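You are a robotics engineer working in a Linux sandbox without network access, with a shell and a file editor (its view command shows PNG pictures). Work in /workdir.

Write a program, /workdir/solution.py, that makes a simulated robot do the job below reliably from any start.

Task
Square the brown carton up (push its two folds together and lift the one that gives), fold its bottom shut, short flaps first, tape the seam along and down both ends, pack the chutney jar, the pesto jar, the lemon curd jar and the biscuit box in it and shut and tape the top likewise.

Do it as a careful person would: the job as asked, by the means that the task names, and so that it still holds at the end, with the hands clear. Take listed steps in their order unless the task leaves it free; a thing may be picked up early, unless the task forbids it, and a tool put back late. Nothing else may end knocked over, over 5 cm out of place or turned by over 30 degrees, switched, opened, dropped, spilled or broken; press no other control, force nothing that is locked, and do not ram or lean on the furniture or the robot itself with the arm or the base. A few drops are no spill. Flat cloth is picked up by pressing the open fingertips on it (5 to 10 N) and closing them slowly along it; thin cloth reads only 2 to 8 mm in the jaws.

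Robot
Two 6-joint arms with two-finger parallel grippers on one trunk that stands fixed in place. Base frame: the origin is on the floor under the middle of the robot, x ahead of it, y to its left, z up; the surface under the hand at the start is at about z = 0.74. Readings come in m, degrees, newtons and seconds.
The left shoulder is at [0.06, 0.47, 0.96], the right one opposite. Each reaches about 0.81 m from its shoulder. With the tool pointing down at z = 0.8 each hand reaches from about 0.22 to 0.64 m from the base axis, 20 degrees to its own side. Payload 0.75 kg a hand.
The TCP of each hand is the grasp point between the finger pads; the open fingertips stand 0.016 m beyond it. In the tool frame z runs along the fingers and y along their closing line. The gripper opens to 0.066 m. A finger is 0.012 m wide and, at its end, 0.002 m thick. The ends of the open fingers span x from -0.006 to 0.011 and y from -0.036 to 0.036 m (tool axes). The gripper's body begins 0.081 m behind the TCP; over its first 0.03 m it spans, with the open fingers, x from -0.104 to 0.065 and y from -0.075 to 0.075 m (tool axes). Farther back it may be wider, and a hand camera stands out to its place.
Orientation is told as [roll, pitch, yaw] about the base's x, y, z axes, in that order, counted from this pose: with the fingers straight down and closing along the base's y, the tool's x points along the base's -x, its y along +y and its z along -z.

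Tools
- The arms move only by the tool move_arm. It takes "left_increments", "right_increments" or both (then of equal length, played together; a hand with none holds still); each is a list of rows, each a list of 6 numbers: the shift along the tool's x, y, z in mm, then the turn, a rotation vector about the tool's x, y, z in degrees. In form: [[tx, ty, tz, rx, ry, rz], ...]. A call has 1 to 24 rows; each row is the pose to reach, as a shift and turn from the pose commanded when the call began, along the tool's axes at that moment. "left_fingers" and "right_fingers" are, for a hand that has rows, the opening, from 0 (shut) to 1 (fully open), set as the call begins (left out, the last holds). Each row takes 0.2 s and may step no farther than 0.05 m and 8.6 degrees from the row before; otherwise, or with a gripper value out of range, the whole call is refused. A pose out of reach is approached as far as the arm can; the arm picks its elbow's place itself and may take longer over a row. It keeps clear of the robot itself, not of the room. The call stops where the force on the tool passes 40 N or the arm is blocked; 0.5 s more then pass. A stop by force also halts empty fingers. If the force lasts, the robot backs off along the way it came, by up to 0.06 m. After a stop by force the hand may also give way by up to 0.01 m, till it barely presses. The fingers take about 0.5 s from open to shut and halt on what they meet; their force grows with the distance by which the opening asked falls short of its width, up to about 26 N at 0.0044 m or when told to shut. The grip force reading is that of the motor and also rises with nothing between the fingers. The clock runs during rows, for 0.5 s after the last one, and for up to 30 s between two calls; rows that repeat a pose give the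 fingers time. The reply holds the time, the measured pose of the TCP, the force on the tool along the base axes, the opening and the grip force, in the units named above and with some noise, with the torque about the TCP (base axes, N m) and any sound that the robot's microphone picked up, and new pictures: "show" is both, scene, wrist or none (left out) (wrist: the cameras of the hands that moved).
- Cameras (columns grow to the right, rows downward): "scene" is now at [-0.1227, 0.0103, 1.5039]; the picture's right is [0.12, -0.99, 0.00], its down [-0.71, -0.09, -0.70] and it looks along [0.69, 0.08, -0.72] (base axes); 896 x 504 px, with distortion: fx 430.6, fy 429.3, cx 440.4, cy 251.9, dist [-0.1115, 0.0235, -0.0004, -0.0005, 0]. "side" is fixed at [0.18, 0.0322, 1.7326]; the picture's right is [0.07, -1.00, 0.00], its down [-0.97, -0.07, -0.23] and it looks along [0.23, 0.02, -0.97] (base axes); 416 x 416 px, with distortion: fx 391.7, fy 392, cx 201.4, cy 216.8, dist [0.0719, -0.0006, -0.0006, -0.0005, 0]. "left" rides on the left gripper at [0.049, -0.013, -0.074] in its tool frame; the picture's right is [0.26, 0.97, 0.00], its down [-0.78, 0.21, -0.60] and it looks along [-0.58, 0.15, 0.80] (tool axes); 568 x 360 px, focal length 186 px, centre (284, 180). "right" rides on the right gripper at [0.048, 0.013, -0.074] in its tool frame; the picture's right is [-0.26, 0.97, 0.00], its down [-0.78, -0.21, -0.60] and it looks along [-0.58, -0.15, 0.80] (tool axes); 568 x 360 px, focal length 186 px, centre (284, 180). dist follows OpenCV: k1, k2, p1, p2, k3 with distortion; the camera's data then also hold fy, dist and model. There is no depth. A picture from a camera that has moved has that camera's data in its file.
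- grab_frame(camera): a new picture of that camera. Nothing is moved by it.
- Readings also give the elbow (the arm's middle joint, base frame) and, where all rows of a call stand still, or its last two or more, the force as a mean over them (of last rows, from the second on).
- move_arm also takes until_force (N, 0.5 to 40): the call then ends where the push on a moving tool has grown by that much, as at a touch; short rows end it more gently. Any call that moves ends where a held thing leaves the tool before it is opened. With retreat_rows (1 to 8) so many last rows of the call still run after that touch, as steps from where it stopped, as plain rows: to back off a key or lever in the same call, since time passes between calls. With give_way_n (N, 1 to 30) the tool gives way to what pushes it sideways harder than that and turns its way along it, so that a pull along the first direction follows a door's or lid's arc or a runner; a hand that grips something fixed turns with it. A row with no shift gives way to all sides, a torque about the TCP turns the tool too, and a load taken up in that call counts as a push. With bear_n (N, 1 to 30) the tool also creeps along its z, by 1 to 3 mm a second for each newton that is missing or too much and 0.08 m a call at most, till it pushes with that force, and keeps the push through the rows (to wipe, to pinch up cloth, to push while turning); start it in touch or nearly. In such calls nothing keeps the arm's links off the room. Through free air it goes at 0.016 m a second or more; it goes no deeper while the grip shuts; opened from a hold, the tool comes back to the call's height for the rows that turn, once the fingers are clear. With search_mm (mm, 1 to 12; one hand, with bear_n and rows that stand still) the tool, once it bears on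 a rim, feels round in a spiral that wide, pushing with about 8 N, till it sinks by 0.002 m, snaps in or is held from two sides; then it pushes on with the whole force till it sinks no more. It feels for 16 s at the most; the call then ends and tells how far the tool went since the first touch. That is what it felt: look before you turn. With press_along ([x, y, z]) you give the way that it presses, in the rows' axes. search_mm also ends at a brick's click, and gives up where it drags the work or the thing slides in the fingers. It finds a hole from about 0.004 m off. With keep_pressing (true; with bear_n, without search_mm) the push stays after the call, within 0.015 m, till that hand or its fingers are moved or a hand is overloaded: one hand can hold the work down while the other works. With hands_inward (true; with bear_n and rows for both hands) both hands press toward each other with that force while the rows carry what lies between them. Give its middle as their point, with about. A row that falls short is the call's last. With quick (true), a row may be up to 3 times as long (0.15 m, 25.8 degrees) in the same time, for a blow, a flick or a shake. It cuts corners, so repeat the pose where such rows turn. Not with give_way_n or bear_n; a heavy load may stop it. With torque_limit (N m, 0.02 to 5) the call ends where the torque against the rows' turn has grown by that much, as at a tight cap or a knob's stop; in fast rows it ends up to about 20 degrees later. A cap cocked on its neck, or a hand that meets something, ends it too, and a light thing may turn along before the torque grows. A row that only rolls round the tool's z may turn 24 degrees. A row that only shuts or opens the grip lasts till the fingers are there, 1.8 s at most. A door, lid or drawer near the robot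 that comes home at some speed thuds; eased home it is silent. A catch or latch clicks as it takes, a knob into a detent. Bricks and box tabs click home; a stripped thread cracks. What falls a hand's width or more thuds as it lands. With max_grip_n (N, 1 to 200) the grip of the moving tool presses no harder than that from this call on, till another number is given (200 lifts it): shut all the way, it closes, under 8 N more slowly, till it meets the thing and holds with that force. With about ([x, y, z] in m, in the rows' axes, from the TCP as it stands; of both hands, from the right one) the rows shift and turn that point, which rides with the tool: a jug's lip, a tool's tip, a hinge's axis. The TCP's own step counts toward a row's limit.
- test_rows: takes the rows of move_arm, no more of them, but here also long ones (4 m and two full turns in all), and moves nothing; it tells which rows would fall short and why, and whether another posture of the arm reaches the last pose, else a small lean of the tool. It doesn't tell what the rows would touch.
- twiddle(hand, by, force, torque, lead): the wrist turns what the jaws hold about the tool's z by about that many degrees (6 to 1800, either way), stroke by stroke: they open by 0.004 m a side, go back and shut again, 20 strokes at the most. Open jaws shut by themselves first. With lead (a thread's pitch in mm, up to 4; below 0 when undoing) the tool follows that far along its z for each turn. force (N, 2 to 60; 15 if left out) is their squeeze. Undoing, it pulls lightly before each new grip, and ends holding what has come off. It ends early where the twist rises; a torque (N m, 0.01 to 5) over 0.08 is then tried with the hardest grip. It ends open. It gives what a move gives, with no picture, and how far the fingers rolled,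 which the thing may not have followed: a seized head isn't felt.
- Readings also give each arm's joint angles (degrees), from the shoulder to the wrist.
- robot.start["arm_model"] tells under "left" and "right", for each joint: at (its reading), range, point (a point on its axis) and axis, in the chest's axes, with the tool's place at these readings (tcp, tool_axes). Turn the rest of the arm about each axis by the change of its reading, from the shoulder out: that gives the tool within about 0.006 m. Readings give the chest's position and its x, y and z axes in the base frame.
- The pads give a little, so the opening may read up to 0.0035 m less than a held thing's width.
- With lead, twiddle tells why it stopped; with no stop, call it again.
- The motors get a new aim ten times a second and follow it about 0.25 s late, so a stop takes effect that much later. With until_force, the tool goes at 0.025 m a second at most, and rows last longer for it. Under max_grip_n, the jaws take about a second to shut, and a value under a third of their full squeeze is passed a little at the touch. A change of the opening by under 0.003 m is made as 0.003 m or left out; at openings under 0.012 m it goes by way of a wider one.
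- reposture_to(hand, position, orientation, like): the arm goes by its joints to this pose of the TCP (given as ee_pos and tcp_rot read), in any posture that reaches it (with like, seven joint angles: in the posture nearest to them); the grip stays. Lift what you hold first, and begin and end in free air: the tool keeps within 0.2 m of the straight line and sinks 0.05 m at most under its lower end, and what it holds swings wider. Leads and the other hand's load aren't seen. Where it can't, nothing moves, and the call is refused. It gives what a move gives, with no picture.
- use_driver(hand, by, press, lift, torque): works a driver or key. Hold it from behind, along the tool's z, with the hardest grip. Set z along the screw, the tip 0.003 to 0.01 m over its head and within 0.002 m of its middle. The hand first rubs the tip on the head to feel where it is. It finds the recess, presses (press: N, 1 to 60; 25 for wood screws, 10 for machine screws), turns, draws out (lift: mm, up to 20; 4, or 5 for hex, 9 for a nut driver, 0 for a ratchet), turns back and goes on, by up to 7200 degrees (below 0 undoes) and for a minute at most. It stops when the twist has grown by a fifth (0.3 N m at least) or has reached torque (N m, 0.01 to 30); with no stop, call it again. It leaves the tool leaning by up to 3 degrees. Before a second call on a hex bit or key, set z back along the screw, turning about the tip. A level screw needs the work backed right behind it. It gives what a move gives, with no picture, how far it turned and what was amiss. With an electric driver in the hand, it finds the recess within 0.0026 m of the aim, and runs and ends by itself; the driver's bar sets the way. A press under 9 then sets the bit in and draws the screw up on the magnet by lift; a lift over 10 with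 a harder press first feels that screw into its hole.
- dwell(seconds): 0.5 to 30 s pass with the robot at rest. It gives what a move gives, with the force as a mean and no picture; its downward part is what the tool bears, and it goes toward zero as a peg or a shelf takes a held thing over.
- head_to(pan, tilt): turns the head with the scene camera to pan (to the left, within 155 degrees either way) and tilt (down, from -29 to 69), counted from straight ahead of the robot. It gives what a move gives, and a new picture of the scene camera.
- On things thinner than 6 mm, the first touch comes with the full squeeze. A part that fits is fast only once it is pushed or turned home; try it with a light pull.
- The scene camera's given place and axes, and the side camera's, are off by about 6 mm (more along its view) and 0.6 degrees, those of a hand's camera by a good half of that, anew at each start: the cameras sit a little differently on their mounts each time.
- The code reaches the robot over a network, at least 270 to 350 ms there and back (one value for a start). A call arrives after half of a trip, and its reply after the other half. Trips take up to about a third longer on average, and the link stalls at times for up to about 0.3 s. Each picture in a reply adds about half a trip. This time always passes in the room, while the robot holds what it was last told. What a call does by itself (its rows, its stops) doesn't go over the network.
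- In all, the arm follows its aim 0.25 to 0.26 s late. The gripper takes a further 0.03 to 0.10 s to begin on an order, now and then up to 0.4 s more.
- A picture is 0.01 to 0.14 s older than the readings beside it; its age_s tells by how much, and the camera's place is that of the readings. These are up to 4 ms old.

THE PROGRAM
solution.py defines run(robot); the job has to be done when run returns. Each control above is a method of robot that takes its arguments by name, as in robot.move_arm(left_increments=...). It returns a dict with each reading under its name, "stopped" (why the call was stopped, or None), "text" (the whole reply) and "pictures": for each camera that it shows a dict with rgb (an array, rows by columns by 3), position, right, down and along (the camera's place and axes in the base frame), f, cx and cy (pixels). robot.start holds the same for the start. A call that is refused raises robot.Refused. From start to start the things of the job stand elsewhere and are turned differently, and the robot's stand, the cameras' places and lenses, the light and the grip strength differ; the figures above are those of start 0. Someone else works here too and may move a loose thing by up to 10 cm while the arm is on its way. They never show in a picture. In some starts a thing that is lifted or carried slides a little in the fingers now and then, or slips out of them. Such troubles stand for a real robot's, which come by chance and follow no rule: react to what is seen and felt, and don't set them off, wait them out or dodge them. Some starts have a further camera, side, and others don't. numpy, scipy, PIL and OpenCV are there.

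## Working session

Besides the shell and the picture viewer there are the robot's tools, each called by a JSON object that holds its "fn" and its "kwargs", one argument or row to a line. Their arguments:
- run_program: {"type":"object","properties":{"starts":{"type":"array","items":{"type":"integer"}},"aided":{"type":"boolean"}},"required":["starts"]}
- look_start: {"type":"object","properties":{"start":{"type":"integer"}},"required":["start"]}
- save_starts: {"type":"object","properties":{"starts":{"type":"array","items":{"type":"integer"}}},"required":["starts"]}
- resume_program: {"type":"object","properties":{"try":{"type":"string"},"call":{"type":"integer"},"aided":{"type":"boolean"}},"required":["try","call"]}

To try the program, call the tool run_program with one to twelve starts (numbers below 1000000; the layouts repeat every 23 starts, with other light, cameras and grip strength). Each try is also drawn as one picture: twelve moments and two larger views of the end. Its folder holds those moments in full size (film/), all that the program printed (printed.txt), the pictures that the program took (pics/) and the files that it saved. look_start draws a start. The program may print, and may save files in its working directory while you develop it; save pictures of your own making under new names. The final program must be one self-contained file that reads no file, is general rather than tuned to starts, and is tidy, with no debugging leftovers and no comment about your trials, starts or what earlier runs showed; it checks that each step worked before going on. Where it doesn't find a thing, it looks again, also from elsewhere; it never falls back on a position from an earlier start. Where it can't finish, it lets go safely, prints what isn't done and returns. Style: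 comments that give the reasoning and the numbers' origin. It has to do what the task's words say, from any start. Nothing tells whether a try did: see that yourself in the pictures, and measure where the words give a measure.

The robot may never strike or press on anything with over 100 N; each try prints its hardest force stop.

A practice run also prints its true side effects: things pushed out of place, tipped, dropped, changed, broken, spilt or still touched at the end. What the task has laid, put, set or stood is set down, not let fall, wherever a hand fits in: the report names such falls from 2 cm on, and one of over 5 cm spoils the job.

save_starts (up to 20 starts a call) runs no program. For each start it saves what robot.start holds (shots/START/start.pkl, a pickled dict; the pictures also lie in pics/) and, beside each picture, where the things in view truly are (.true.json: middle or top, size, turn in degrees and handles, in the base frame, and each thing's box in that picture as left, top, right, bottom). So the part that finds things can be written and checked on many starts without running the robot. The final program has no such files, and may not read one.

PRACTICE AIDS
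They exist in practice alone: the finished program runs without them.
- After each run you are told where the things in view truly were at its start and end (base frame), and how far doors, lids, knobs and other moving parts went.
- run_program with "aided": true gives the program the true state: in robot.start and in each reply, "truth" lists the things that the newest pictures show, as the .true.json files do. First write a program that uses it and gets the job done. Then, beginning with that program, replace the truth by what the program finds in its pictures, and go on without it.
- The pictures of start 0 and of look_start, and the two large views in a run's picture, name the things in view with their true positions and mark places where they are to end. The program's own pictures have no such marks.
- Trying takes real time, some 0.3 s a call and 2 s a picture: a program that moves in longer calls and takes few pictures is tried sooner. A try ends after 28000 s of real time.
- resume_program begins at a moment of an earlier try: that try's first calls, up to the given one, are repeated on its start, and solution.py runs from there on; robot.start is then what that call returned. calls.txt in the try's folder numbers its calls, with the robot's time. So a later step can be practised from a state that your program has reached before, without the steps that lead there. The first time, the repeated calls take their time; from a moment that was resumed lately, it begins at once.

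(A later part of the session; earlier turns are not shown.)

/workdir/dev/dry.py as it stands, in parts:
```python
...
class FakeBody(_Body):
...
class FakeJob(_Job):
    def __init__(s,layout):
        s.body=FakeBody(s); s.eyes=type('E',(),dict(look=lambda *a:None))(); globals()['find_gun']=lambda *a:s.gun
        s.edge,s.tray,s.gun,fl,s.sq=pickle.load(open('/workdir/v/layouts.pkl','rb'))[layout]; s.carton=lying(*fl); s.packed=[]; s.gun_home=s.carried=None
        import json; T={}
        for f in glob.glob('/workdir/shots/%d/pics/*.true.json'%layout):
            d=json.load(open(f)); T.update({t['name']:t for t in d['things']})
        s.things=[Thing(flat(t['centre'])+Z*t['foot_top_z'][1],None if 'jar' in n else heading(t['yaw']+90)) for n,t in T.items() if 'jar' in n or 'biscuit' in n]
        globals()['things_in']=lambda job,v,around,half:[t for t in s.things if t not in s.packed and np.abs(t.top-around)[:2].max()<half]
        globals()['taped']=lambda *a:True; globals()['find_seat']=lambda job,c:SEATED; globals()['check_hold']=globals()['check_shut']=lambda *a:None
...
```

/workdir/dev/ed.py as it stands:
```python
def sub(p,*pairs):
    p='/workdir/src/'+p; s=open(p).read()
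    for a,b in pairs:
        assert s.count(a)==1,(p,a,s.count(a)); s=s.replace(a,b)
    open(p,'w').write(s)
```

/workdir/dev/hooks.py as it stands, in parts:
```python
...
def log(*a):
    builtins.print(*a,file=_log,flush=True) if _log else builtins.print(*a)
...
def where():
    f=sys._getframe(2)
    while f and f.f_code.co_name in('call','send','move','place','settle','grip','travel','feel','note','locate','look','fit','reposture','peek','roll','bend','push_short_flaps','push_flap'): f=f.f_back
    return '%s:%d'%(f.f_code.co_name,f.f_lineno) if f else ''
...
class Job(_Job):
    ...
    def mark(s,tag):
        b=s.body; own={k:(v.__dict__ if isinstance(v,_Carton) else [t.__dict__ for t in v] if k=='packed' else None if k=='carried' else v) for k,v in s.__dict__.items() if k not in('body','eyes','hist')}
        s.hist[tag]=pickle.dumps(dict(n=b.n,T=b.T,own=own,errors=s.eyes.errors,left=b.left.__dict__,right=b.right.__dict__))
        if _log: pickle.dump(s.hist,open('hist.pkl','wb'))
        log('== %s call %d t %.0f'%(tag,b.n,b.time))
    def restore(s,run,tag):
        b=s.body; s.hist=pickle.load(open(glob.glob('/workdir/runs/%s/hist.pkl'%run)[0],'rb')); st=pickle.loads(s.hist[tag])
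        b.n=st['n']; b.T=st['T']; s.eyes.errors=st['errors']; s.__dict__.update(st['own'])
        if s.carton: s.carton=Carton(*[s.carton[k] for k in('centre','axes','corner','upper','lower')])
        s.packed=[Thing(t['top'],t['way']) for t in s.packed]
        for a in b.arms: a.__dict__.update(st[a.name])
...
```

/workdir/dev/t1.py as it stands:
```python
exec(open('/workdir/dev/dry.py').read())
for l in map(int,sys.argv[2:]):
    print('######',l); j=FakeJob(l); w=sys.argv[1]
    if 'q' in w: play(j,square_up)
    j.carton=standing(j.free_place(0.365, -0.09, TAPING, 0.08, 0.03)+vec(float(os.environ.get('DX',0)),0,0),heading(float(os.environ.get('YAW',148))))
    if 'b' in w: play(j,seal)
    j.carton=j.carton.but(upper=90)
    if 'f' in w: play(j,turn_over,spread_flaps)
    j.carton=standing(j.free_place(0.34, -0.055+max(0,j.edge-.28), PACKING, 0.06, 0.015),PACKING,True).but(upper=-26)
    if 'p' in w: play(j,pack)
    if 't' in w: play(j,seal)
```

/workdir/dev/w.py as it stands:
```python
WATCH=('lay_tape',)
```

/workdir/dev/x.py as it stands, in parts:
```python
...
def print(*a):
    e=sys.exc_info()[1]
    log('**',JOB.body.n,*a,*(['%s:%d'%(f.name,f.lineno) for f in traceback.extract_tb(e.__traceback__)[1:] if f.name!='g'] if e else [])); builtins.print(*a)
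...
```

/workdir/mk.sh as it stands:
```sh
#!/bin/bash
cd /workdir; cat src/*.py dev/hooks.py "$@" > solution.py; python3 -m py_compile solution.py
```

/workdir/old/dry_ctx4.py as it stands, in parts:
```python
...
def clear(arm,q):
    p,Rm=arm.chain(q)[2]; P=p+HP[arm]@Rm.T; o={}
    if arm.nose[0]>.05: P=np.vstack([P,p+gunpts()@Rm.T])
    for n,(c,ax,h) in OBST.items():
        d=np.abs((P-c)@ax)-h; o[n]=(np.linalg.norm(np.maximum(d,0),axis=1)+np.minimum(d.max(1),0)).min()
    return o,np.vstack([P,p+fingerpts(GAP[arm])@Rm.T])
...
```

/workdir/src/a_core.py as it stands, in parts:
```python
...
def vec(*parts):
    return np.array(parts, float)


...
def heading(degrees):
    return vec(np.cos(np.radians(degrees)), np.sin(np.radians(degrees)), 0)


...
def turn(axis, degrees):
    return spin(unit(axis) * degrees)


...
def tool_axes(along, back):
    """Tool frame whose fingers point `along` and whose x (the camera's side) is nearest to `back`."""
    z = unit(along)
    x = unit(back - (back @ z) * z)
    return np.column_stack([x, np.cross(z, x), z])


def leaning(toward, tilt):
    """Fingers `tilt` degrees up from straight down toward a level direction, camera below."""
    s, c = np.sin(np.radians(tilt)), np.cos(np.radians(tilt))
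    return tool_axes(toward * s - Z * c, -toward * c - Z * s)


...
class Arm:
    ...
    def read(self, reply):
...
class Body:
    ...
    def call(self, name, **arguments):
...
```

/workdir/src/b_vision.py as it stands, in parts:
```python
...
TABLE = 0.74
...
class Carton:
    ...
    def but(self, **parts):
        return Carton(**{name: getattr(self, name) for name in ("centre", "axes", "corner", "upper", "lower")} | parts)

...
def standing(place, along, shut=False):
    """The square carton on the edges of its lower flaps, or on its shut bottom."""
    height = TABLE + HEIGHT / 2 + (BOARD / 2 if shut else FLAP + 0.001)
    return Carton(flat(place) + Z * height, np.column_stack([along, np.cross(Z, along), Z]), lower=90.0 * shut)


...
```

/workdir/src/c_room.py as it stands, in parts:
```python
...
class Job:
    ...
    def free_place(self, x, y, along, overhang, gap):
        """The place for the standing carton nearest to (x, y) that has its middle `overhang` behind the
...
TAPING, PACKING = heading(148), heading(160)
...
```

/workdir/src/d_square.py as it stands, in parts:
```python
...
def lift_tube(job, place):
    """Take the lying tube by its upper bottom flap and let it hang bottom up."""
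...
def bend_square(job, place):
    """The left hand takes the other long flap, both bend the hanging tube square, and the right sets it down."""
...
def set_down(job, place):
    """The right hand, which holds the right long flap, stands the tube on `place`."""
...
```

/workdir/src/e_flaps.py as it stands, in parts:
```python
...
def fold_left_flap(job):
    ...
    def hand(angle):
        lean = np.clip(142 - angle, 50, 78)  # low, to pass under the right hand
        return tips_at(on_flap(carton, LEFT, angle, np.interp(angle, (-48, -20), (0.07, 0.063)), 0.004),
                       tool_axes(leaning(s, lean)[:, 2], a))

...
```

```bash
cd /workdir && cat src/h_pack.py
```

```text
# ----------------------------------------------------------------------------
# Packing, by the left hand.
# ----------------------------------------------------------------------------
# Places in the carton: along and across from its middle, then the hand's heading from the seam's, its tilt and
# its roll.  Found by a search for the widest gap (9 mm) between things, fingers, gripper and boards.
JAR_SLOTS = (-0.059, -0.015, -37, 12, -7), (-0.021, 0.034, -95, 21, -1), (0.059, 0.033, -93, 15, 9)
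BISCUIT_SLOT = 0.022, -0.033, 1, -1, -9
DEPTH = 0.018  # of the fingertips below a thing's top


class Thing:
    """A jar, or with `way` for its long direction the biscuit box; `top` is the middle of its top."""

    def __init__(self, top, way=None):
        self.top, self.way = top, way
        self.jar = way is None
        self.width, self.height = JAR if self.jar else BISCUITS

    def near(self, other, within):
        return self.jar == other.jar and np.linalg.norm(self.top - other.top) < within

    def posts(self):
        ends = [self.top] if self.jar else np.linspace(self.top - self.way * 0.025, self.top + self.way * 0.025, 3)
        return posts(ends, 0.027, self.top[2])


def things_in(job, view, around, half):
    """The things near `around` that are not in the carton."""
    found = [*map(Thing, find_jars(view, around, half)), *(Thing(*box) for box in find_biscuits(view, around, half))]
    return [thing for thing in found if (abs((thing.top - job.carton.centre) @ job.carton.axes)[:2] > (0.11, 0.085)).any()]


def sight_things(job):
    """The things still to pack, nearest to the left shoulder first.

    A thing counts once two pictures agree on its place; a pattern on the table shifts between them.
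    """
    left, middle = job.body.left, job.tray.mean(0)
    things, seen, packed = [], [], sum(thing.jar for thing in job.packed)
    for swing, back in ((0, 0.14), (25, 0.1), (0, 0.2), (-25, 0.1), (0, 0.05), (25, 0.18)):
        out = turn(Z, swing) @ unit(flat(middle - left.shoulder))
        job.body.travel({left: tips_at(flat(middle) - out * back + Z * 1.0, leaning(out, 10))}, fingers={left: 1})
        found = things_in(job, job.eyes.look("left"), middle, 0.27)
        for thing in found:
            if any(thing.near(other, 0.007) for other in seen):
                things = [other for other in things if not thing.near(other, 0.04)] + [thing]
        seen += found
        if len(things) + len(job.packed) >= 4 and sum(thing.jar for thing in things) + packed == 3:
            break
    return sorted(things, key=lambda thing: np.linalg.norm(thing.top - left.shoulder))


def holding(top, out, tilt):
    return tips_at(top - Z * DEPTH, leaning(out, tilt))


def elbow_room(job, pose, others):
    obstacles = np.vstack([NOTHING, *(other.posts() for other in others)])
    return min(0.012, *(leeway(job.body.left, (pose[0] + Z * up, pose[1]), obstacles, job.carton) for up in (0, 0.03)))


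def thing_grasp(job, thing, tilt, others):
    """How good the best way to take a thing is, and the hand's heading and tilt for it: as near to `tilt` as may be."""
    out = bearing(thing.top - job.body.left.shoulder)
    yaws = range(-60, 61, 10) if thing.jar else [wrap(bearing(thing.way) - out, 180)]
    return max((elbow_room(job, holding(thing.top, heading(out + yaw), lean), others)
                - 0.0004 * abs(lean - tilt) - 0.00003 * abs(yaw - 10), out + yaw, lean)
               for yaw in yaws for lean in range(tilt - 6, 58, 3))


def take_thing(job, thing, tilt, others):
    """Look again from ever closer, and grip.  Returns the hand's heading and tilt."""
    body, left = job.body, job.body.left
    _, yaw, lean = thing_grasp(job, thing, tilt, others)
    for stand_off in (0.09, 0.05):
        point, axes = holding(thing.top, heading(yaw), lean)
        over = point + unit(Z - axes[:, 2]) * stand_off, axes
        body.travel({left: over}, fingers={left: 1})
        body.settle(left)
        seen = [other for other in things_in(job, job.eyes.look("left"), thing.top, 0.08) if thing.near(other, 0.025)]
        if not seen:
            raise Failed("a thing is no longer where it was")
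        thing.top, thing.way = seen[0].top, seen[0].way
        if not thing.jar:
            yaw += wrap(bearing(thing.way) - yaw, 180)
    body.move({left: holding(thing.top, heading(yaw), lean)}, step=0.012)
    body.grip({left: 0}, max_grip_n=200 if thing.jar else 12)  # a hard grip would dent the biscuit box
    job.carried = thing, left.goal
    check_hold(left, thing)
    return yaw, lean


def check_hold(arm, thing):
    if abs(arm.gap + 0.0015 - thing.width) > 0.004:
        raise Failed("the left hand has no proper hold of what it is to pack")


def stand(job):
    """Let go of the thing that the left hand has stood on the tray."""
    body, left = job.body, job.body.left
    body.grip({left: 1}, max_grip_n=200)
    job.carried = None
    body.move({left: left.shifted(unit(Z - left.goal[1][:, 2]) * 0.06)})


def put_back(job):
    """Bring the carried thing back to where it was taken, if it is still in the hand."""
    body, left = job.body, job.body.left
    thing, (point, axes) = job.carried
    if left.gap > thing.width / 2:
        if np.linalg.norm(left.goal[0] - point) > 0.02:
            body.move({left: [(flat(left.goal[0]) + Z * 1.0, left.goal[1]), (flat(point) + Z * 1.0, axes)]}, step=0.015)
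            body.place({left: (point + Z * 0.03, axes)}, step=0.015)
            body.feel({left: -Z}, 0.04, lag=0.003)
    stand(job)


def bring_nearer(job, thing, yaw, lean, tilt, others):
    """A far thing is only reached with a slanting hand: stand it on the tray's emptied part to take it anew."""
    body, left = job.body, job.body.left
    obstacles = np.vstack([NOTHING, *(other.posts() for other in others)])

    def merit(top):
        return min(thing_grasp(job, Thing(top, thing.way), tilt, others)[0], distance(top[None] - Z, obstacles) - 0.035,
                   elbow_room(job, holding(top, heading(yaw), lean), others))

    top = max(flat(midline(job.tray, 0.12, 9)) + Z * thing.top[2], key=merit)
    body.move({left: [left.shifted(Z * 0.02), holding(top + Z * 0.02, heading(yaw), lean)]}, step=0.02)
    body.move({left: holding(top, heading(yaw), lean)}, step=0.008)
    stand(job)
    thing.top = top


def put_in(job, thing, slot):
    """Carry the held thing over the spread flaps and set it down in its place."""
    body, left = job.body, job.body.left
    along, across, yaw, tilt, roll = slot

    def hand(up):
        carton = squared(job.carton)
        lean = carton.axes @ turn(Z, yaw) @ turn(X, roll)
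        floor = TABLE + 2 * BOARD + 0.001 + thing.width / 2 * abs(np.sin(np.radians(roll)))
        foot = flat(carton.centre) + carton.axes @ vec(along, across, floor + up)
        return tips_at(foot + lean @ Z * (thing.height - DEPTH), lean @ leaning(-X, tilt))

    middle = flat(job.carton.centre)
    near = unit(flat(left.shoulder - middle))
    body.move({left: [left.shifted(Z * 0.04), left.shifted(Z * 0.1 + unit(flat(left.shoulder - left.tips)) * 0.03)]}, step=0.015)
    check_hold(left, thing)
    body.move({left: [(middle + near * 0.22 + Z * 1.0, left.goal[1]), (middle + near * 0.08 + Z * 1.0, hand(0)[1])]}, step=0.02)
    middle = flat(job.locate(STANDING).centre)
    body.move({left: (middle * 0.3 + flat(hand(0)[0]) * 0.7 + Z * 0.95, hand(0)[1])}, step=0.015)
    body.place({left: hand(0.085)}, step=0.012)
    check_hold(left, thing)
    body.move({left: hand(0.012)}, step=0.01)
    body.feel({left: -Z}, 0.024, lag=0.003)
    left.take_stock()  # or the pressing hand would drop onto the thing next to it
    with contextlib.suppress(Stopped):
        body.grip({left: min(1, (thing.width + 0.009) / 0.066)}, max_grip_n=200)
    if left.gap < thing.width + 0.002:
        raise Failed("the fingers do not open inside the carton")
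    job.packed.append(thing)
    job.carried = None
    body.move({left: [left.shifted(Z * 0.02 - left.goal[1][:, 2] * 0.02), ((middle + flat(hand(0)[0])) / 2 + Z * 0.94, hand(0)[1]),
                      (middle + near * 0.08 + Z * 0.97, hand(0)[1])]}, step=0.012)
    body.move({left: (middle + near * 0.18 + Z * 1.02, hand(0)[1])})


def pack_next(job):
    things = sight_things(job)
    if not things:
        raise Failed("not all things to pack are to be seen")
    thing, *others = things
    slot = JAR_SLOTS[sum(other.jar for other in job.packed)] if thing.jar else BISCUIT_SLOT
    yaw, lean = take_thing(job, thing, slot[3], others)
    if lean > slot[3] + 6:
        bring_nearer(job, thing, yaw, lean, slot[3], others)
        take_thing(job, thing, slot[3], others)
    put_in(job, thing, slot)


def pack(job):
    while len(job.packed) < 4:
        pack_next(job)
    job.body.travel({job.body.left: PARKED})
```

```bash
cd /workdir && python3 - <<'E'
exec(open('/workdir/dev/ed.py').read())
sub('e_flaps.py',("""        lean = np.clip(142 - angle, 50, 78)  # low, to pass under the right hand
""","""        lean = np.clip(142 - angle, 50, 78)  # low, to pass under the right hand; turned, to reach farther
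"""),("tool_axes(leaning(s, lean)[:, 2], a))","tool_axes(leaning(turn(Z, 16) @ s, lean)[:, 2], a))"))
s=open('dev/dry.py').read().replace("s.packed=[]; s.gun_home=s.carried=None","s.packed=[]; s.gun_home=s.carried=None; s.passes=0; s.aloft=()"); open('dev/dry.py','w').write(s)
s=open('dev/t1.py').read().replace("vec(float(os.environ.get('DX',0)),0,0)","vec(float(os.environ.get('DX',0)),float(os.environ.get('DY',0)),0)"); open('dev/t1.py','w').write(s)
E
./mk.sh dev/x.py dev/w.py; python3 dev/t1.py qbfpt 10 | cut -c1-190 | tail -50
```

```text
put_in:155 l   61   56   32   -8   72    4 (401 -88 887) room 14 q5 72 step 1 rad 0.57 sp 596 m1.06 
put_in:157 l   61   63   32   -8   69    5 (401 -88 814) room 7 q5 69 step 1 rad 0.58 sp 596 m1.08  box 0.017
put_in:166 l   66   30   65   -9   74   10 (312 -10 954) room 8 q5 68 step 5 rad 0.50 sp 594 m1.07  box 0.016
put_in:154 l   58   51   34   18   75  -58 (350 -108 935) room 19 q5 74 step 6 rad 0.51 sp 594 m1.03 
put_in:155 l   58   57   33   18   72  -59 (353 -118 884) room 13 q5 72 step 1 rad 0.57 sp 595 m1.06 
put_in:157 l   58   62   35   18   66  -61 (353 -118 811) room 8 q5 66 step 1 rad 0.58 sp 595 m1.07  box 0.020
put_in:166 l   56   29   68   18   72  -63 (307 -13 955) room 8 q5 65 step 6 rad 0.50 sp 593 m1.07  box 0.018
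take_thing:80 l   37   55   41   -3   69   12 (572 99 845) room 15 q5 69 step 2 rad 0.58 sp 586 m1.04 
take_thing:88 l   37   60   41   -3   65   12 (578 96 795) room 10 q5 65 step 1 rad 0.58 sp 586 m1.06 
put_in:150 l   37   45   50   -3   70   12 (554 114 895) room 11 q5 66 step 3 rad 0.55 sp 590 m1.06 
put_in:155 l   62   54   34   17   84  -50 (287 -93 887) room 16 q5 84 step 1 rad 0.57 sp 595 m1.03 
put_in:157 l   62   61   35   17   81  -52 (287 -93 814) room 9 q5 81 step 1 rad 0.58 sp 593 m1.05 
put_in:166 l   56   38   51   17   90  -56 (305 -11 955) room 9 q5 80 step 3 rad 0.53 sp 595 m1.05 
take_thing:80 l   42   57   51  -48   47   73 (638 101 832) room 13 q5 47 step 3 rad 0.56 sp 569 m1.05 
take_thing:88 l   41   66   43  -47   46   72 (658 103 786) room 4 q5 46 step 2 rad 0.57 sp 583 m1.08 
bring_nearer:130 l   49   49   73  -59   44   94 (555 90 806) room 6 q5 43 step 7 rad 0.52 sp 582 m1.08  box 0.017
stand:105 l   52   43   78  -58   46   94 (531 88 841) room 23 q5 44 step 4 rad 0.51 sp 512 m0.95  box 0.002 obst 0.011
take_thing:80 l   42   55   35  -10   81   48 (544 89 875) room 15 q5 49 step 4 rad 0.52 sp 593 m1.04  box 0.006
take_thing:80 l   41   57   38  -10   75   48 (549 89 836) room 13 q5 75 step 3 rad 0.58 sp 591 m1.04 
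take_thing:88 l   41   62   39  -11   70   49 (555 90 786) room 8 q5 70 step 1 rad 0.58 sp 588 m1.06 
put_in:150 l   41   46   49  -10   75   48 (532 108 886) room 9 q5 72 step 4 rad 0.56 sp 592 m1.06 
put_in:157 l   64   63   32   -6   87   45 (334 -47 805) room 7 q5 87 step 1 rad 0.58 sp 595 m1.05  box 0.019
put_in:166 l   65   47   34   -6  104   44 (310 -6 954) room 8 q5 86 step 3 rad 0.56 sp 594 m1.05  box 0.018
== pack done t 717
fold_short_flaps:128 l   76   36   79  -42   42   71 (295 -85 875) room 34 q5 42 step 1 rad 0.49 sp 502 m0.90 hh 0.010 box 0.017
fold_short_flaps:128 r   46   22   91    0   67  -12 (366 -150 884) room 48 q5 67 step 1 rad 0.44 sp 466 m0.74 hh 0.010
fold_short_flaps:128 l   76   37   79  -44   41   72 (300 -88 867) room 33 q5 41 step 1 rad 0.50 sp 503 m0.91 hh 0.005 box 0.007
fold_short_flaps:128 r   48   22   92    0   66  -10 (357 -145 879) room 48 q5 66 step 1 rad 0.44 sp 462 m0.74 hh 0.005
fold_short_flaps:128 l   76   38   81  -53   38   81 (304 -91 858) room 32 q5 38 step 5 rad 0.49 sp 500 m0.91 hh 0.005 box 0.008
fold_short_flaps:128 r   49   22   93    0   65   -9 (349 -140 872) room 48 q5 65 step 1 rad 0.44 sp 459 m0.74 hh 0.005
fold_short_flaps:128 l   77   40   83  -64   36   92 (307 -92 847) room 30 q5 36 step 5 rad 0.49 sp 493 m0.91 hh 0.005 box 0.006
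fold_short_flaps:128 r   49   23   94    0   63   -9 (345 -138 862) room 47 q5 63 step 1 rad 0.44 sp 455 m0.74 hh 0.005
fold_short_flaps:128 l   77   40   84  -67   36   96 (307 -93 843) room 30 q5 36 step 2 rad 0.49 sp 488 m0.91 hh 0.005 box 0.005 plat 0.017
fold_short_flaps:128 r   50   24   95    0   61   -8 (343 -136 850) room 46 q5 61 step 1 rad 0.44 sp 452 m0.74 hh 0.005
fold_left_flap:186 l   42   48   77   95   62  -36 (379 -74 902) room 22 q5 62 step 1 rad 0.51 sp 509 m0.95 hh 0.009
fold_left_flap:186 l   43   49   76   96   61  -37 (374 -83 897) room 21 q5 61 step 1 rad 0.51 sp 511 m0.95 hh 0.009
fold_left_flap:186 l   44   50   75   96   60  -37 (370 -90 890) room 20 q5 60 step 1 rad 0.51 sp 513 m0.96 hh 0.008
fold_left_flap:186 l   45   51   74   97   59  -38 (364 -98 880) room 19 q5 59 step 1 rad 0.51 sp 516 m0.97 hh 0.012 obst 0.018
take_gun:41 r  -14   28   75   -1   70 -171 (559 -595 920) room 4 q5 70 step 6 rad 0.32 sp 515 m0.83 
take_gun:47 r  -14   36   84   -2   52 -170 (559 -595 800) room 4 q5 52 step 4 rad 0.48 sp 510 m0.86 
take_gun:48 r  -14   42   85   -2   45 -170 (559 -595 750) room 5 q5 45 step 1 rad 0.48 sp 487 m0.88 
take_gun:54 r  -14   36   51   -1   85 -171 (598 -605 970) room 4 q5 47 step 3 rad 0.49 sp 570 m1.05 
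lay_tape:169 l   46   54   51   50   58  -81 (410 -91 865) room 16 q5 58 step 3 rad 0.56 sp 569 m1.03 
lay_tape:170 l   46   56   52   51   56  -84 (410 -91 845) room 14 q5 56 step 1 rad 0.57 sp 569 m1.04 
lay_tape:188 l   38   45   52   48   69  -81 (453 -23 945) room 15 q5 57 step 1 rad 0.55 sp 570 m1.04 
swing_gun:68 r  -14   -9   85   -1   85 -171 (421 -562 1134) room 4 q5 85 step 6 rad 0.27 sp 485 m0.54 
swing_gun:69 r  -14   36   51   -1   85 -171 (598 -605 970) room 4 q5 85 step 3 rad 0.32 sp 570 m1.04 
return_gun:76 r  -14   42   85   -2   46 -170 (559 -595 752) room 4 q5 46 step 2 rad 0.48 sp 567 m0.92 
return_gun:79 r  -14   28   77   -1   67 -171 (559 -595 902) room 4 q5 49 step 5 rad 0.48 sp 509 m0.87 
== seal done t 1007
```

```bash
cd /workdir && cat > dev/t11.py <<'E'
exec(open('/workdir/dev/dry.py').read())
import io
FakeBody.send=lambda s,rows,fingers=None,**o: [ (setattr(a,'pose',a.goal),setattr(a,'joints',a.goal_joints),setattr(a,'gap',.022 if 'gun' in where() else .0035),s.tr[a].clear()) for a in rows]
top=len(sys.argv)>1
for yaw in (138,143,148,155,162):
    print('yaw',yaw)
    for y in (-.06,-.09,-.12,-.145,-.17):
        o=''
        for x in (.32,.34,.365,.385,.405,.425,.45):
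            j=FakeJob(10); j.carton=standing(vec(x,y,TABLE),heading(yaw),top).but(upper=-26 if top else (18,18,0,-10))
            try:
                for st in (fold_short_flaps,fold_left_flap,fold_right_flap,hold_seam,take_gun,lay_tape): st(j)
                o+=' %-14s'%'ok'
            except Failed as e: o+=' %-14s'%(st.__name__[:10]+':'+str(e)[4]+str(traceback.extract_tb(e.__traceback__)[1].lineno))
        print('  y %.3f'%y,o)
E
time python3 dev/t11.py
```

```text
yaw 138
  y -0.060  ok             ok             ok             ok             ok             ok             ok            
  y -0.090  ok             ok             ok             ok             ok             ok             ok            
  y -0.120  ok             ok             ok             ok             ok             ok             ok            
  y -0.145  ok             ok             ok             ok             ok             ok             ok            
  y -0.170  ok             ok             ok             ok             ok             ok             ok            
yaw 143
  y -0.060  ok             ok             ok             ok             ok             ok             ok            
  y -0.090  ok             ok             ok             ok             ok             ok             ok            
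  y -0.120  ok             ok             ok             ok             ok             ok             ok            
  y -0.145  ok             ok             ok             ok             ok             ok             ok            
  y -0.170  ok             ok             ok             ok             ok             ok             ok            
yaw 148
  y -0.060  ok             ok             ok             ok             ok             ok             ok            
  y -0.090  ok             ok             ok             ok             ok             ok             ok            
  y -0.120  ok             ok             ok             ok             ok             ok             ok            
  y -0.145  ok             ok             ok             ok             ok             ok             ok            
  y -0.170  ok             ok             ok             ok             ok             ok             ok            
yaw 155
  y -0.060  ok             ok             ok             ok             ok             ok             ok            
  y -0.090  ok             ok             ok             ok             ok             ok             ok            
  y -0.120  ok             ok             ok             ok             ok             ok             ok            
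  y -0.145  ok             ok             ok             ok             ok             ok             ok            
  y -0.170  ok             ok             ok             ok             ok             ok             ok            
yaw 162
  y -0.060  ok             ok             ok             ok             ok             ok             ok            
  y -0.090  ok             ok             ok             ok             ok             ok             ok            
  y -0.120  ok             ok             ok             ok             ok             ok             ok            
  y -0.145  ok             ok             ok             ok             ok             ok             ok            
  y -0.170  ok             ok             ok             ok             ok             ok             ok            
real	2m2.795s
user	2m2.578s
sys	0m0.093s
```

```bash
cd /workdir && ls runs | tail -14; cat dev/u3.py | head -30; grep -n "==" runs/117_start62/log.txt | head; cat L TR
```

```text
112_start52
113_start52
114_start52
115_start48
116_start48
117_start10
117_start22
117_start47
117_start48
117_start5
117_start52
117_start57
117_start62
118_start0
WATCH=('fwall',)
def fwall(job):
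    body = job.body
    left, right = body.arms
    carton = squared(job.locate(HELD))
    a, s = carton.along, carton.side
    seat = find_seat(job, carton)
    right.nose = seated(seat)[1]
    def roll(*stages, push=None, step=0.005, **options):
        body.move({right: [roller_at(carton, seat, *stage) for stage in stages]}, step=step, swing=3,
                  push=None if push is None else {right: push}, **options)
    W=114,-14,1
    roll((-0.15, -0.038, *W), step=0.02)
    for h in (-.038,-.02,0):
        body.place({right: roller_at(carton, seat, -.14, h, *W)})
        body.heard.clear()
        for f in (0,2,4,6):
            roll((-0.15, h, *W), step=.02)
            right.push=a*f
            roll((-0.11, h, *W), step=.05)
            roll((-0.132, h, *W), push=a * 0,step=.02)
            log(h,W,f,body.heard)
            if body.heard: break
def run(robot):
    global JOB; JOB=job=Job(robot); job.restore('111_start48','lay_tape')
    try: fwall(job)
    except Failed as e: log(e)
    job.body.call('head_to',pan=150,tilt=-25)
1:== get_ready call 0 t 0
8:== square_up call 87 t 164
15:== lift_tube call 152 t 261
21:== fold_flaps call 190 t 328
24:== fold_short_flaps call 200 t 345
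30:== fold_left_flap call 228 t 386
34:== let_go call 244 t 405
36:== fold_flaps' call 252 t 422
38:== fold_short_flaps' call 253 t 422
42:== fold_left_flap' call 269 t 450
#!/bin/bash
# L [run-prefix] [grep pattern]
r=${1:-$(ls /workdir/runs | sort | tail -1 | cut -c1-3)}
for d in /workdir/runs/$r*/; do echo "---- $(basename $d)"; grep -E -- "${2:-.}" $d/log.txt | tail -${N:-200} | cut -c1-${W:-190}; done; date +%H:%M
#!/bin/bash
# TR run from to : trace lines joined with their truth
awk -v a=$2 -v b=$3 '/^[0-9]/{on=($1>=a&&$1<=b); if(on) printf "\n%s",$0; next} on{sub(/^ +/," "); printf "%s",$0} END{print ""}' /workdir/runs/$1/trace.txt | sed -E "s/ q5 [-0-9]+//g; s/ g(0\.[0-9]|6[56]\.[0-9])//g; ${SED:-}" | cut -c1-${W:-230}
```

```bash
cd /workdir && cat > dev/u5.py <<'E'
WATCH=('bend_square',)
def run(robot):
    global JOB; JOB=job=Job(robot); job.restore('117_start62','lift_tube')
    try:
        place = job.free_place(0.365, -0.09, TAPING, 0.08, 0.03)
        bending = vec(0.345, place[1] + 0.01, TABLE)
        lift_tube(job,bending); job.mark('bend_square'); bend_square(job,bending); set_down(job,place)
    except Failed as e: log(e)
    job.body.call('head_to',pan=150,tilt=-25)
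E
./mk.sh dev/x.py dev/u5.py; python3 dev/t1.py q 16 | grep bend_sq | cut -c1-170
```

```text
bend_square:333 l   61   46   34   -3  105   68 (332 10 969) room 21 q5 55 step 9 rad 0.44 sp 594 m0.96 hh 0.006
bend_square:333 r   49   12   89    5   75   40 (329 -136 969) room 49 q5 75 step 1 rad 0.41 sp 487 m0.71 hh 0.006
```

{"fn": "resume_program", "kwargs": {
  "try": "117_start62",
  "call": 152,
  "aided": true
}}

```text
start 62: the program crashed; ended at 283 s after 11 calls; force stops 0; side effects: carton back bottom is still touched; picture: runs/119_start62/film.png
truly, at the start (base frame, m): chutney jar middle [0.663, 0.129, 0.778], turned 78.0 degrees; brown carton inside top [0.489, -0.097, 0.818], turned -125.0 degrees; pesto jar middle [0.583, 0.135, 0.778], turned 87.0 degrees; lemon curd jar middle [0.503, 0.141, 0.778], turned 96.0 degrees; biscuit box middle [0.423, 0.148, 0.774], turned 86.0 degrees; brown carton back bottom flap middle [0.367, -0.194, 0.751], turned to 0.0 degrees (shut 90.0, open 0.0); brown carton back wall middle [0.44, -0.245, 0.751], turned to 178.0 degrees (shut 90.0, open 0.0); brown carton front bottom flap middle [0.453, -0.071, 0.742], turned to 0.0 degrees (shut 90.0, open 0.0); brown carton left bottom flap middle [0.471, -0.053, 0.748], turned to 0.0 degrees (shut 90.0, open 0.0); pantry tray middle [0.535, 0.139, 0.746], turned 86.0 degrees; brown carton left wall middle [0.54, -0.102, 0.748], turned to 2.0 degrees (shut 90.0, open 0.0); brown carton back top flap middle [0.513, -0.296, 0.751], turned to 0.0 degrees (shut 90.0, open 0.0); brown carton front top flap middle [0.599, -0.173, 0.742], turned to 0.0 degrees (shut 90.0, open 0.0); brown carton left top flap middle [0.61, -0.15, 0.748], turned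 to 0.0 degrees (shut 90.0, open 0.0); red tape gun middle [0.487, -0.469, 0.769], turned 12.0 degrees; yellow napkin middle [0.521, 0.499, 0.742], its own corners [[0.7, 0.323, 0.74], [0.701, 0.676, 0.74], [0.34, 0.673, 0.74], [0.34, 0.324, 0.74]], 100% lying open
truly, at the end (base frame, m): brown carton middle [0.305, -0.059, 0.874], turned -112.0 degrees; chutney jar middle [0.663, 0.129, 0.778], turned 78.0 degrees; brown carton inside top [0.373, -0.086, 0.925], turned -112.0 degrees; pesto jar middle [0.583, 0.135, 0.778], turned 87.0 degrees; lemon curd jar middle [0.503, 0.141, 0.778], turned 96.0 degrees; biscuit box middle [0.423, 0.148, 0.774], turned 86.0 degrees; brown carton back bottom flap middle [0.321, -0.206, 0.972], turned to -4.1 degrees (shut 90.0, open 0.0); brown carton right bottom flap middle [0.27, -0.223, 0.966], turned to -0.0 degrees (shut 90.0, open 0.0); brown carton back wall middle [0.324, -0.21, 0.884], turned to 151.7 degrees (shut 90.0, open 0.0); brown carton right wall middle [0.275, -0.227, 0.882], turned to 28.3 degrees (shut 90.0, open 0.0); brown carton front bottom flap middle [0.3, -0.055, 0.963], turned to 0.0 degrees (shut 90.0, open 0.0); brown carton left bottom flap middle [0.349, -0.037, 0.961], turned to 0.4 degrees (shut 90.0, open 0.0); brown carton back top flap middle [0.33, -0.215, 0.795], turned to -0.6 degrees (shut 90.0, open 0.0); brown carton right top flap middle [0.28, -0.232, 0.797], turned to 1.1 degrees (shut 90.0, open 0.0); brown carton left wall middle [0.355, -0.042, 0.876], turned to 28.3 degrees (shut 90.0, open 0.0); brown carton front top flap middle [0.311, -0.065, 0.786], turned to 1.4 degrees (shut 90.0, open 0.0)
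truly, parts that move: brown carton back bottom flap turns from 90 (shut) to 0 (open) degrees: 0 at the start, -12.2 to 0.5 on the way, -4.1 at the end; brown carton back wall turns from 90 (shut) to 0 (open) degrees: 178 at the start, 93.6 to 178 on the way, 151.7 at the end; brown carton front bottom flap turns from 90 (shut) to 0 (open) degrees: 0 at the start, -0.1 to 0 on the way, 0 at the end; brown carton left bottom flap turns from 90 (shut) to 0 (open) degrees: 0 at the start, 0 to 0.5 on the way, 0.4 at the end; brown carton left wall turns from 90 (shut) to 0 (open) degrees: 2 at the start, 2 to 86.4 on the way, 28.3 at the end; brown carton back top flap turns from 90 (shut) to 0 (open) degrees: 0 at the start, -0.6 to 0 on the way, -0.6 at the end; brown carton front top flap turns from 90 (shut) to 0 (open) degrees: 0 at the start, 0 to 2.4 on the way, 1.4 at the end; brown carton left top flap turns from 90 (shut) to 0 (open) degrees: 0 at the start, -1.4 to 0 on the way, -1.3 at the end
Traceback (most recent call last):
  File "solution.py", line 2423, in run
    lift_tube(job,bending); job.mark('bend_square'); bend_square(job,bending); set_down(job,place)
                            ~~~~~~~~^^^^^^^^^^^^^^^
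  File "solution.py", line 2348, in mark
    s.hist[tag]=pickle.dumps(dict(n=b.n,T=b.T,own=own,errors=s.eyes.errors,left=b.left.__dict__,right=b.right.__dict__))
                ~~~~~~~~~~~~^^^^^^^^^^^^^^^^^^^^^^^^^^^^^^^^^^^^^^^^^^^^^^^^^^^^^^^^^^^^^^^^^^^^^^^^^^^^^^^^^^^^^^^^^^^^
_pickle.PicklingError: Can't pickle <class '<run_path>.Arm'>: import of module '<run_path>' failed
```

```bash
cd /workdir && sed -i "s/None if k=='carried' else v)/None if k=='carried' else () if k=='aloft' else v)/" dev/hooks.py && sed -i "s/ job.mark('bend_square');//" dev/u5.py && ./mk.sh dev/x.py dev/u5.py
```

```text
(no output)
```

{"fn": "resume_program", "kwargs": {
  "try": "117_start62",
  "call": 152,
  "aided": true
}}

```text
start 62: the program ran to its end; ended at 337 s after 52 calls; force stops 0; side effects: none; picture: runs/120_start62/film.png
truly, at the start (base frame, m): chutney jar middle [0.663, 0.129, 0.778], turned 78.0 degrees; brown carton inside top [0.489, -0.097, 0.818], turned -125.0 degrees; pesto jar middle [0.583, 0.135, 0.778], turned 87.0 degrees; lemon curd jar middle [0.503, 0.141, 0.778], turned 96.0 degrees; biscuit box middle [0.423, 0.148, 0.774], turned 86.0 degrees; brown carton back bottom flap middle [0.367, -0.194, 0.751], turned to 0.0 degrees (shut 90.0, open 0.0); brown carton back wall middle [0.44, -0.245, 0.751], turned to 178.0 degrees (shut 90.0, open 0.0); brown carton front bottom flap middle [0.453, -0.071, 0.742], turned to 0.0 degrees (shut 90.0, open 0.0); brown carton left bottom flap middle [0.471, -0.053, 0.748], turned to 0.0 degrees (shut 90.0, open 0.0); pantry tray middle [0.535, 0.139, 0.746], turned 86.0 degrees; brown carton left wall middle [0.54, -0.102, 0.748], turned to 2.0 degrees (shut 90.0, open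 0.0); brown carton back top flap middle [0.513, -0.296, 0.751], turned to 0.0 degrees (shut 90.0, open 0.0); brown carton front top flap middle [0.599, -0.173, 0.742], turned to 0.0 degrees (shut 90.0, open 0.0); brown carton left top flap middle [0.61, -0.15, 0.748], turned to 0.0 degrees (shut 90.0, open 0.0); red tape gun middle [0.487, -0.469, 0.769], turned 12.0 degrees; yellow napkin middle [0.521, 0.499, 0.742], its own corners [[0.7, 0.323, 0.74], [0.701, 0.676, 0.74], [0.34, 0.673, 0.74], [0.34, 0.324, 0.74]], 100% lying open
truly, at the end (base frame, m): brown carton middle [0.433, -0.026, 0.866], turned 148.0 degrees; chutney jar middle [0.663, 0.129, 0.778], turned 78.0 degrees; brown carton inside top [0.392, -0.091, 0.911], turned 148.0 degrees; pesto jar middle [0.583, 0.135, 0.778], turned 87.0 degrees; lemon curd jar middle [0.503, 0.141, 0.778], turned 96.0 degrees; biscuit box middle [0.423, 0.148, 0.774], turned 86.0 degrees; brown carton back bottom flap middle [0.337, -0.147, 0.955], turned to -1.1 degrees (shut 90.0, open 0.0); brown carton right bottom flap middle [0.299, -0.032, 0.951], turned to -0.0 degrees (shut 90.0, open 0.0); brown carton back wall middle [0.337, -0.147, 0.866], turned to 96.4 degrees (shut 90.0, open 0.0); brown carton left bottom flap middle [0.472, -0.142, 0.951], turned to -1.4 degrees (shut 90.0, open 0.0); brown carton front bottom flap middle [0.434, -0.025, 0.955], turned to -2.4 degrees (shut 90.0, open 0.0); brown carton right wall middle [0.299, -0.032, 0.866], turned to 83.6 degrees (shut 90.0, open 0.0); brown carton left wall middle [0.471, -0.141, 0.866], turned to 83.6 degrees (shut 90.0, open 0.0); brown carton back top flap middle [0.337, -0.147, 0.778], turned to -0.7 degrees (shut 90.0, open 0.0);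 brown carton right top flap middle [0.3, -0.032, 0.782], turned to 1.0 degrees (shut 90.0, open 0.0); brown carton left top flap middle [0.472, -0.142, 0.782], turned to -1.3 degrees (shut 90.0, open 0.0)
truly, parts that move: brown carton back bottom flap turns from 90 (shut) to 0 (open) degrees: 0 at the start, -12.7 to 0.5 on the way, -1.1 at the end; brown carton back wall turns from 90 (shut) to 0 (open) degrees: 178 at the start, 45 to 178 on the way, 96.4 at the end; brown carton front bottom flap turns from 90 (shut) to 0 (open) degrees: 0 at the start, -32.5 to 5.4 on the way, -2.4 at the end; brown carton left bottom flap turns from 90 (shut) to 0 (open) degrees: 0 at the start, -1.5 to 0.5 on the way, -1.4 at the end; brown carton left wall turns from 90 (shut) to 0 (open) degrees: 2 at the start, 2 to 135 on the way, 83.6 at the end; brown carton back top flap turns from 90 (shut) to 0 (open) degrees: 0 at the start, -0.7 to 0 on the way, -0.7 at the end; brown carton front top flap turns from 90 (shut) to 0 (open) degrees: 0 at the start, 0 to 1.4 on the way, 1.3 at the end; brown carton left top flap turns from 90 (shut) to 0 (open) degrees: 0 at the start, -1.3 to 0 on the way, -1.3 at the end
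```

```bash
cd /workdir && ./TR 120_start62 160 230 | grep -E "bend_sq|set_down"; cat runs/120_start62/log.txt | cut -c1-200
```

```text
164 bend_square:1329 l(318 1 1021) lag(0 -1 -1) F(-7 14 -7) g28.0 T (316 -132 883) yaw -112 tilt 5 c29 u(-0 0 -5 0)
166 bend_square:1330 l(317 -19 1006) lag(1 -1 -1) F(-7 14 -4) g28.0 T (317 -132 883) yaw -112 tilt 5 c29 u(-0 0 -5 0)
168 bend_square:1330 l(318 -21 1005) lag(0 1 0) F(-3 9 -2) g28.0 T (317 -131 884) yaw -112 tilt 5 c29 u(-0 0 -5 0)
170 bend_square:1331 l(317 -20 961) lag(1 0 -0) F(-1 2 2) g28.0 T (318 -136 880) yaw -114 tilt 7 c29 u(-0 -1 -4 0)
172 bend_square:1332 l(318 -20 962) lag(1 1 -1) F(-0 2 0) g2.5 T (317 -135 880) yaw -113 tilt 6 c28 u(-0 -2 -4 3)
174 bend_square:1347 l(331 -5 967) lag(-5 -2 2) F(10 -15 3) g2.5 r(328 -197 970) lag(-0 -1 -1) F(-6 -4 -3) g2.5 T (323 -112 882) yaw -134 tilt 4 c56 u(-0 -2 -5 -3)
176 bend_square:1347 l(336 20 963) lag(-7 -4 4) F(8 -10 -1) g2.8 r(344 -159 970) lag(1 -0 -1) F(-6 -6 -1) g2.5 T (333 -82 881) yaw -154 tilt 5 c84 u(-0 -2 -7 -12)
178 bend_square:1347 l(329 23 955) lag(-7 -3 6) F(7 -8 -2) g3.1 r(354 -139 970) lag(-0 2 -1) F(-6 -8 -1) g2.5 T (333 -75 880) yaw -170 tilt 7 c111 u(-0 -2 -9 -27)
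180 bend_square:1347 l(319 5 948) lag(-18 -11 8) F(2 6 2) g3.6 r(383 -120 969) lag(-6 11 0) F(-9 -15 1) g3.1 T (342 -83 878) yaw -174 tilt 12 c135 u(-0 -2 -9 -32)
182 bend_square:1347 l(326 13 962) lag(-3 -2 3) F(-4 9 -3) g2.5 r(358 -137 968) lag(-2 3 1) F(6 7 0) g2.5 T (332 -76 881) yaw -175 tilt 5 c120 u(-0 -2 -8 -23)
184 bend_square:1347 l(335 12 969) lag(-2 -2 -1) F(-8 15 -4) g2.5 r(330 -138 966) lag(-1 2 3) F(7 6 -2) g2.5 T (321 -63 881) yaw -172 tilt 3 c103 u(-0 -2 -6 5)
186 bend_square:1348 l(335 12 970) lag(-3 -2 -1) F(3 -2 2) g45.9 T (345 -57 880) yaw -172 tilt 3 c83 u(-0 -2 -6 -2)
188 bend_square:1349 l(333 42 1019) lag(-1 -2 -1) F(8 -13 3) g45.9 T (342 -55 880) yaw -172 tilt 4 c83 u(-0 -2 -6 -2)
190 bend_square:1350 l(299 270 1066) lag(-0 -0 -0) F(5 -5 4) g45.9 T (342 -55 881) yaw -172 tilt 4 c83 u(-0 -2 -6 -2)
192 set_down:1357 r(320 -142 970) lag(-0 -1 -1) F(-4 -5 -2) g2.5
193 set_down:1357 r(319 -143 969) lag(0 -0 -0) F(-0 -1 1) g2.5
195 set_down:1359 r(322 -139 963) lag(-1 -0 -2) F(-1 -1 3) g2.5
196 set_down:1360 r(322 -139 957) lag(-1 0 1) F(0 -1 3) g2.5
197 set_down:1360 r(321 -139 955) lag(0 0 -0) F(-0 -1 5) g2.5
198 set_down:1360 r(319 -137 953) lag(2 -2 -1) F(-1 2 7) g2.5
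199 set_down:1360 r(318 -137 950) lag(3 -2 -1) F(-1 1 8) g2.5
200 set_down:1360 r(317 -135 949) lag(4 -3 -3) F(-1 2 12) g2.5
201 set_down:1362 r(320 -138 946) lag(1 -1 0) F(0 -0 -2) g45.9
202 set_down:1363 r(322 -136 1005) lag(-1 -3 1) F(1 1 -3) g45.9
== lift_tube' call 152 t 262
#154 lift_tube:1292 sh(98) T (459 -173 780) yaw -78 tilt 90 c29 u(-0 0 0 0) | d(-2 0 -1) r(0 -0 0) c0 u(0 1 1 -1)
#163 lift_tube:1308 sh(92) T (316 -133 880) yaw -112 tilt 5 c29 u(-0 0 -5 0) | d(1 -1 -0) r(0 1 0) c1 u(0 3 4 -1)
#194 set_down:1358 sh(86) T (381 -95 878) yaw 147 tilt 6 c83 u(-0 -1 -4 -2) | d(-6 1 5) r(-0 -1 0) c-3 u(-2 3 4 1)
#203 set_down:1364 sh(92) T (386 -86 866) yaw 148 tilt 0 c84 u(-0 -1 -1 -2) | d(-1 -0 -1) r(-0 0 -0) c-1 u(1 10 7 1)
```

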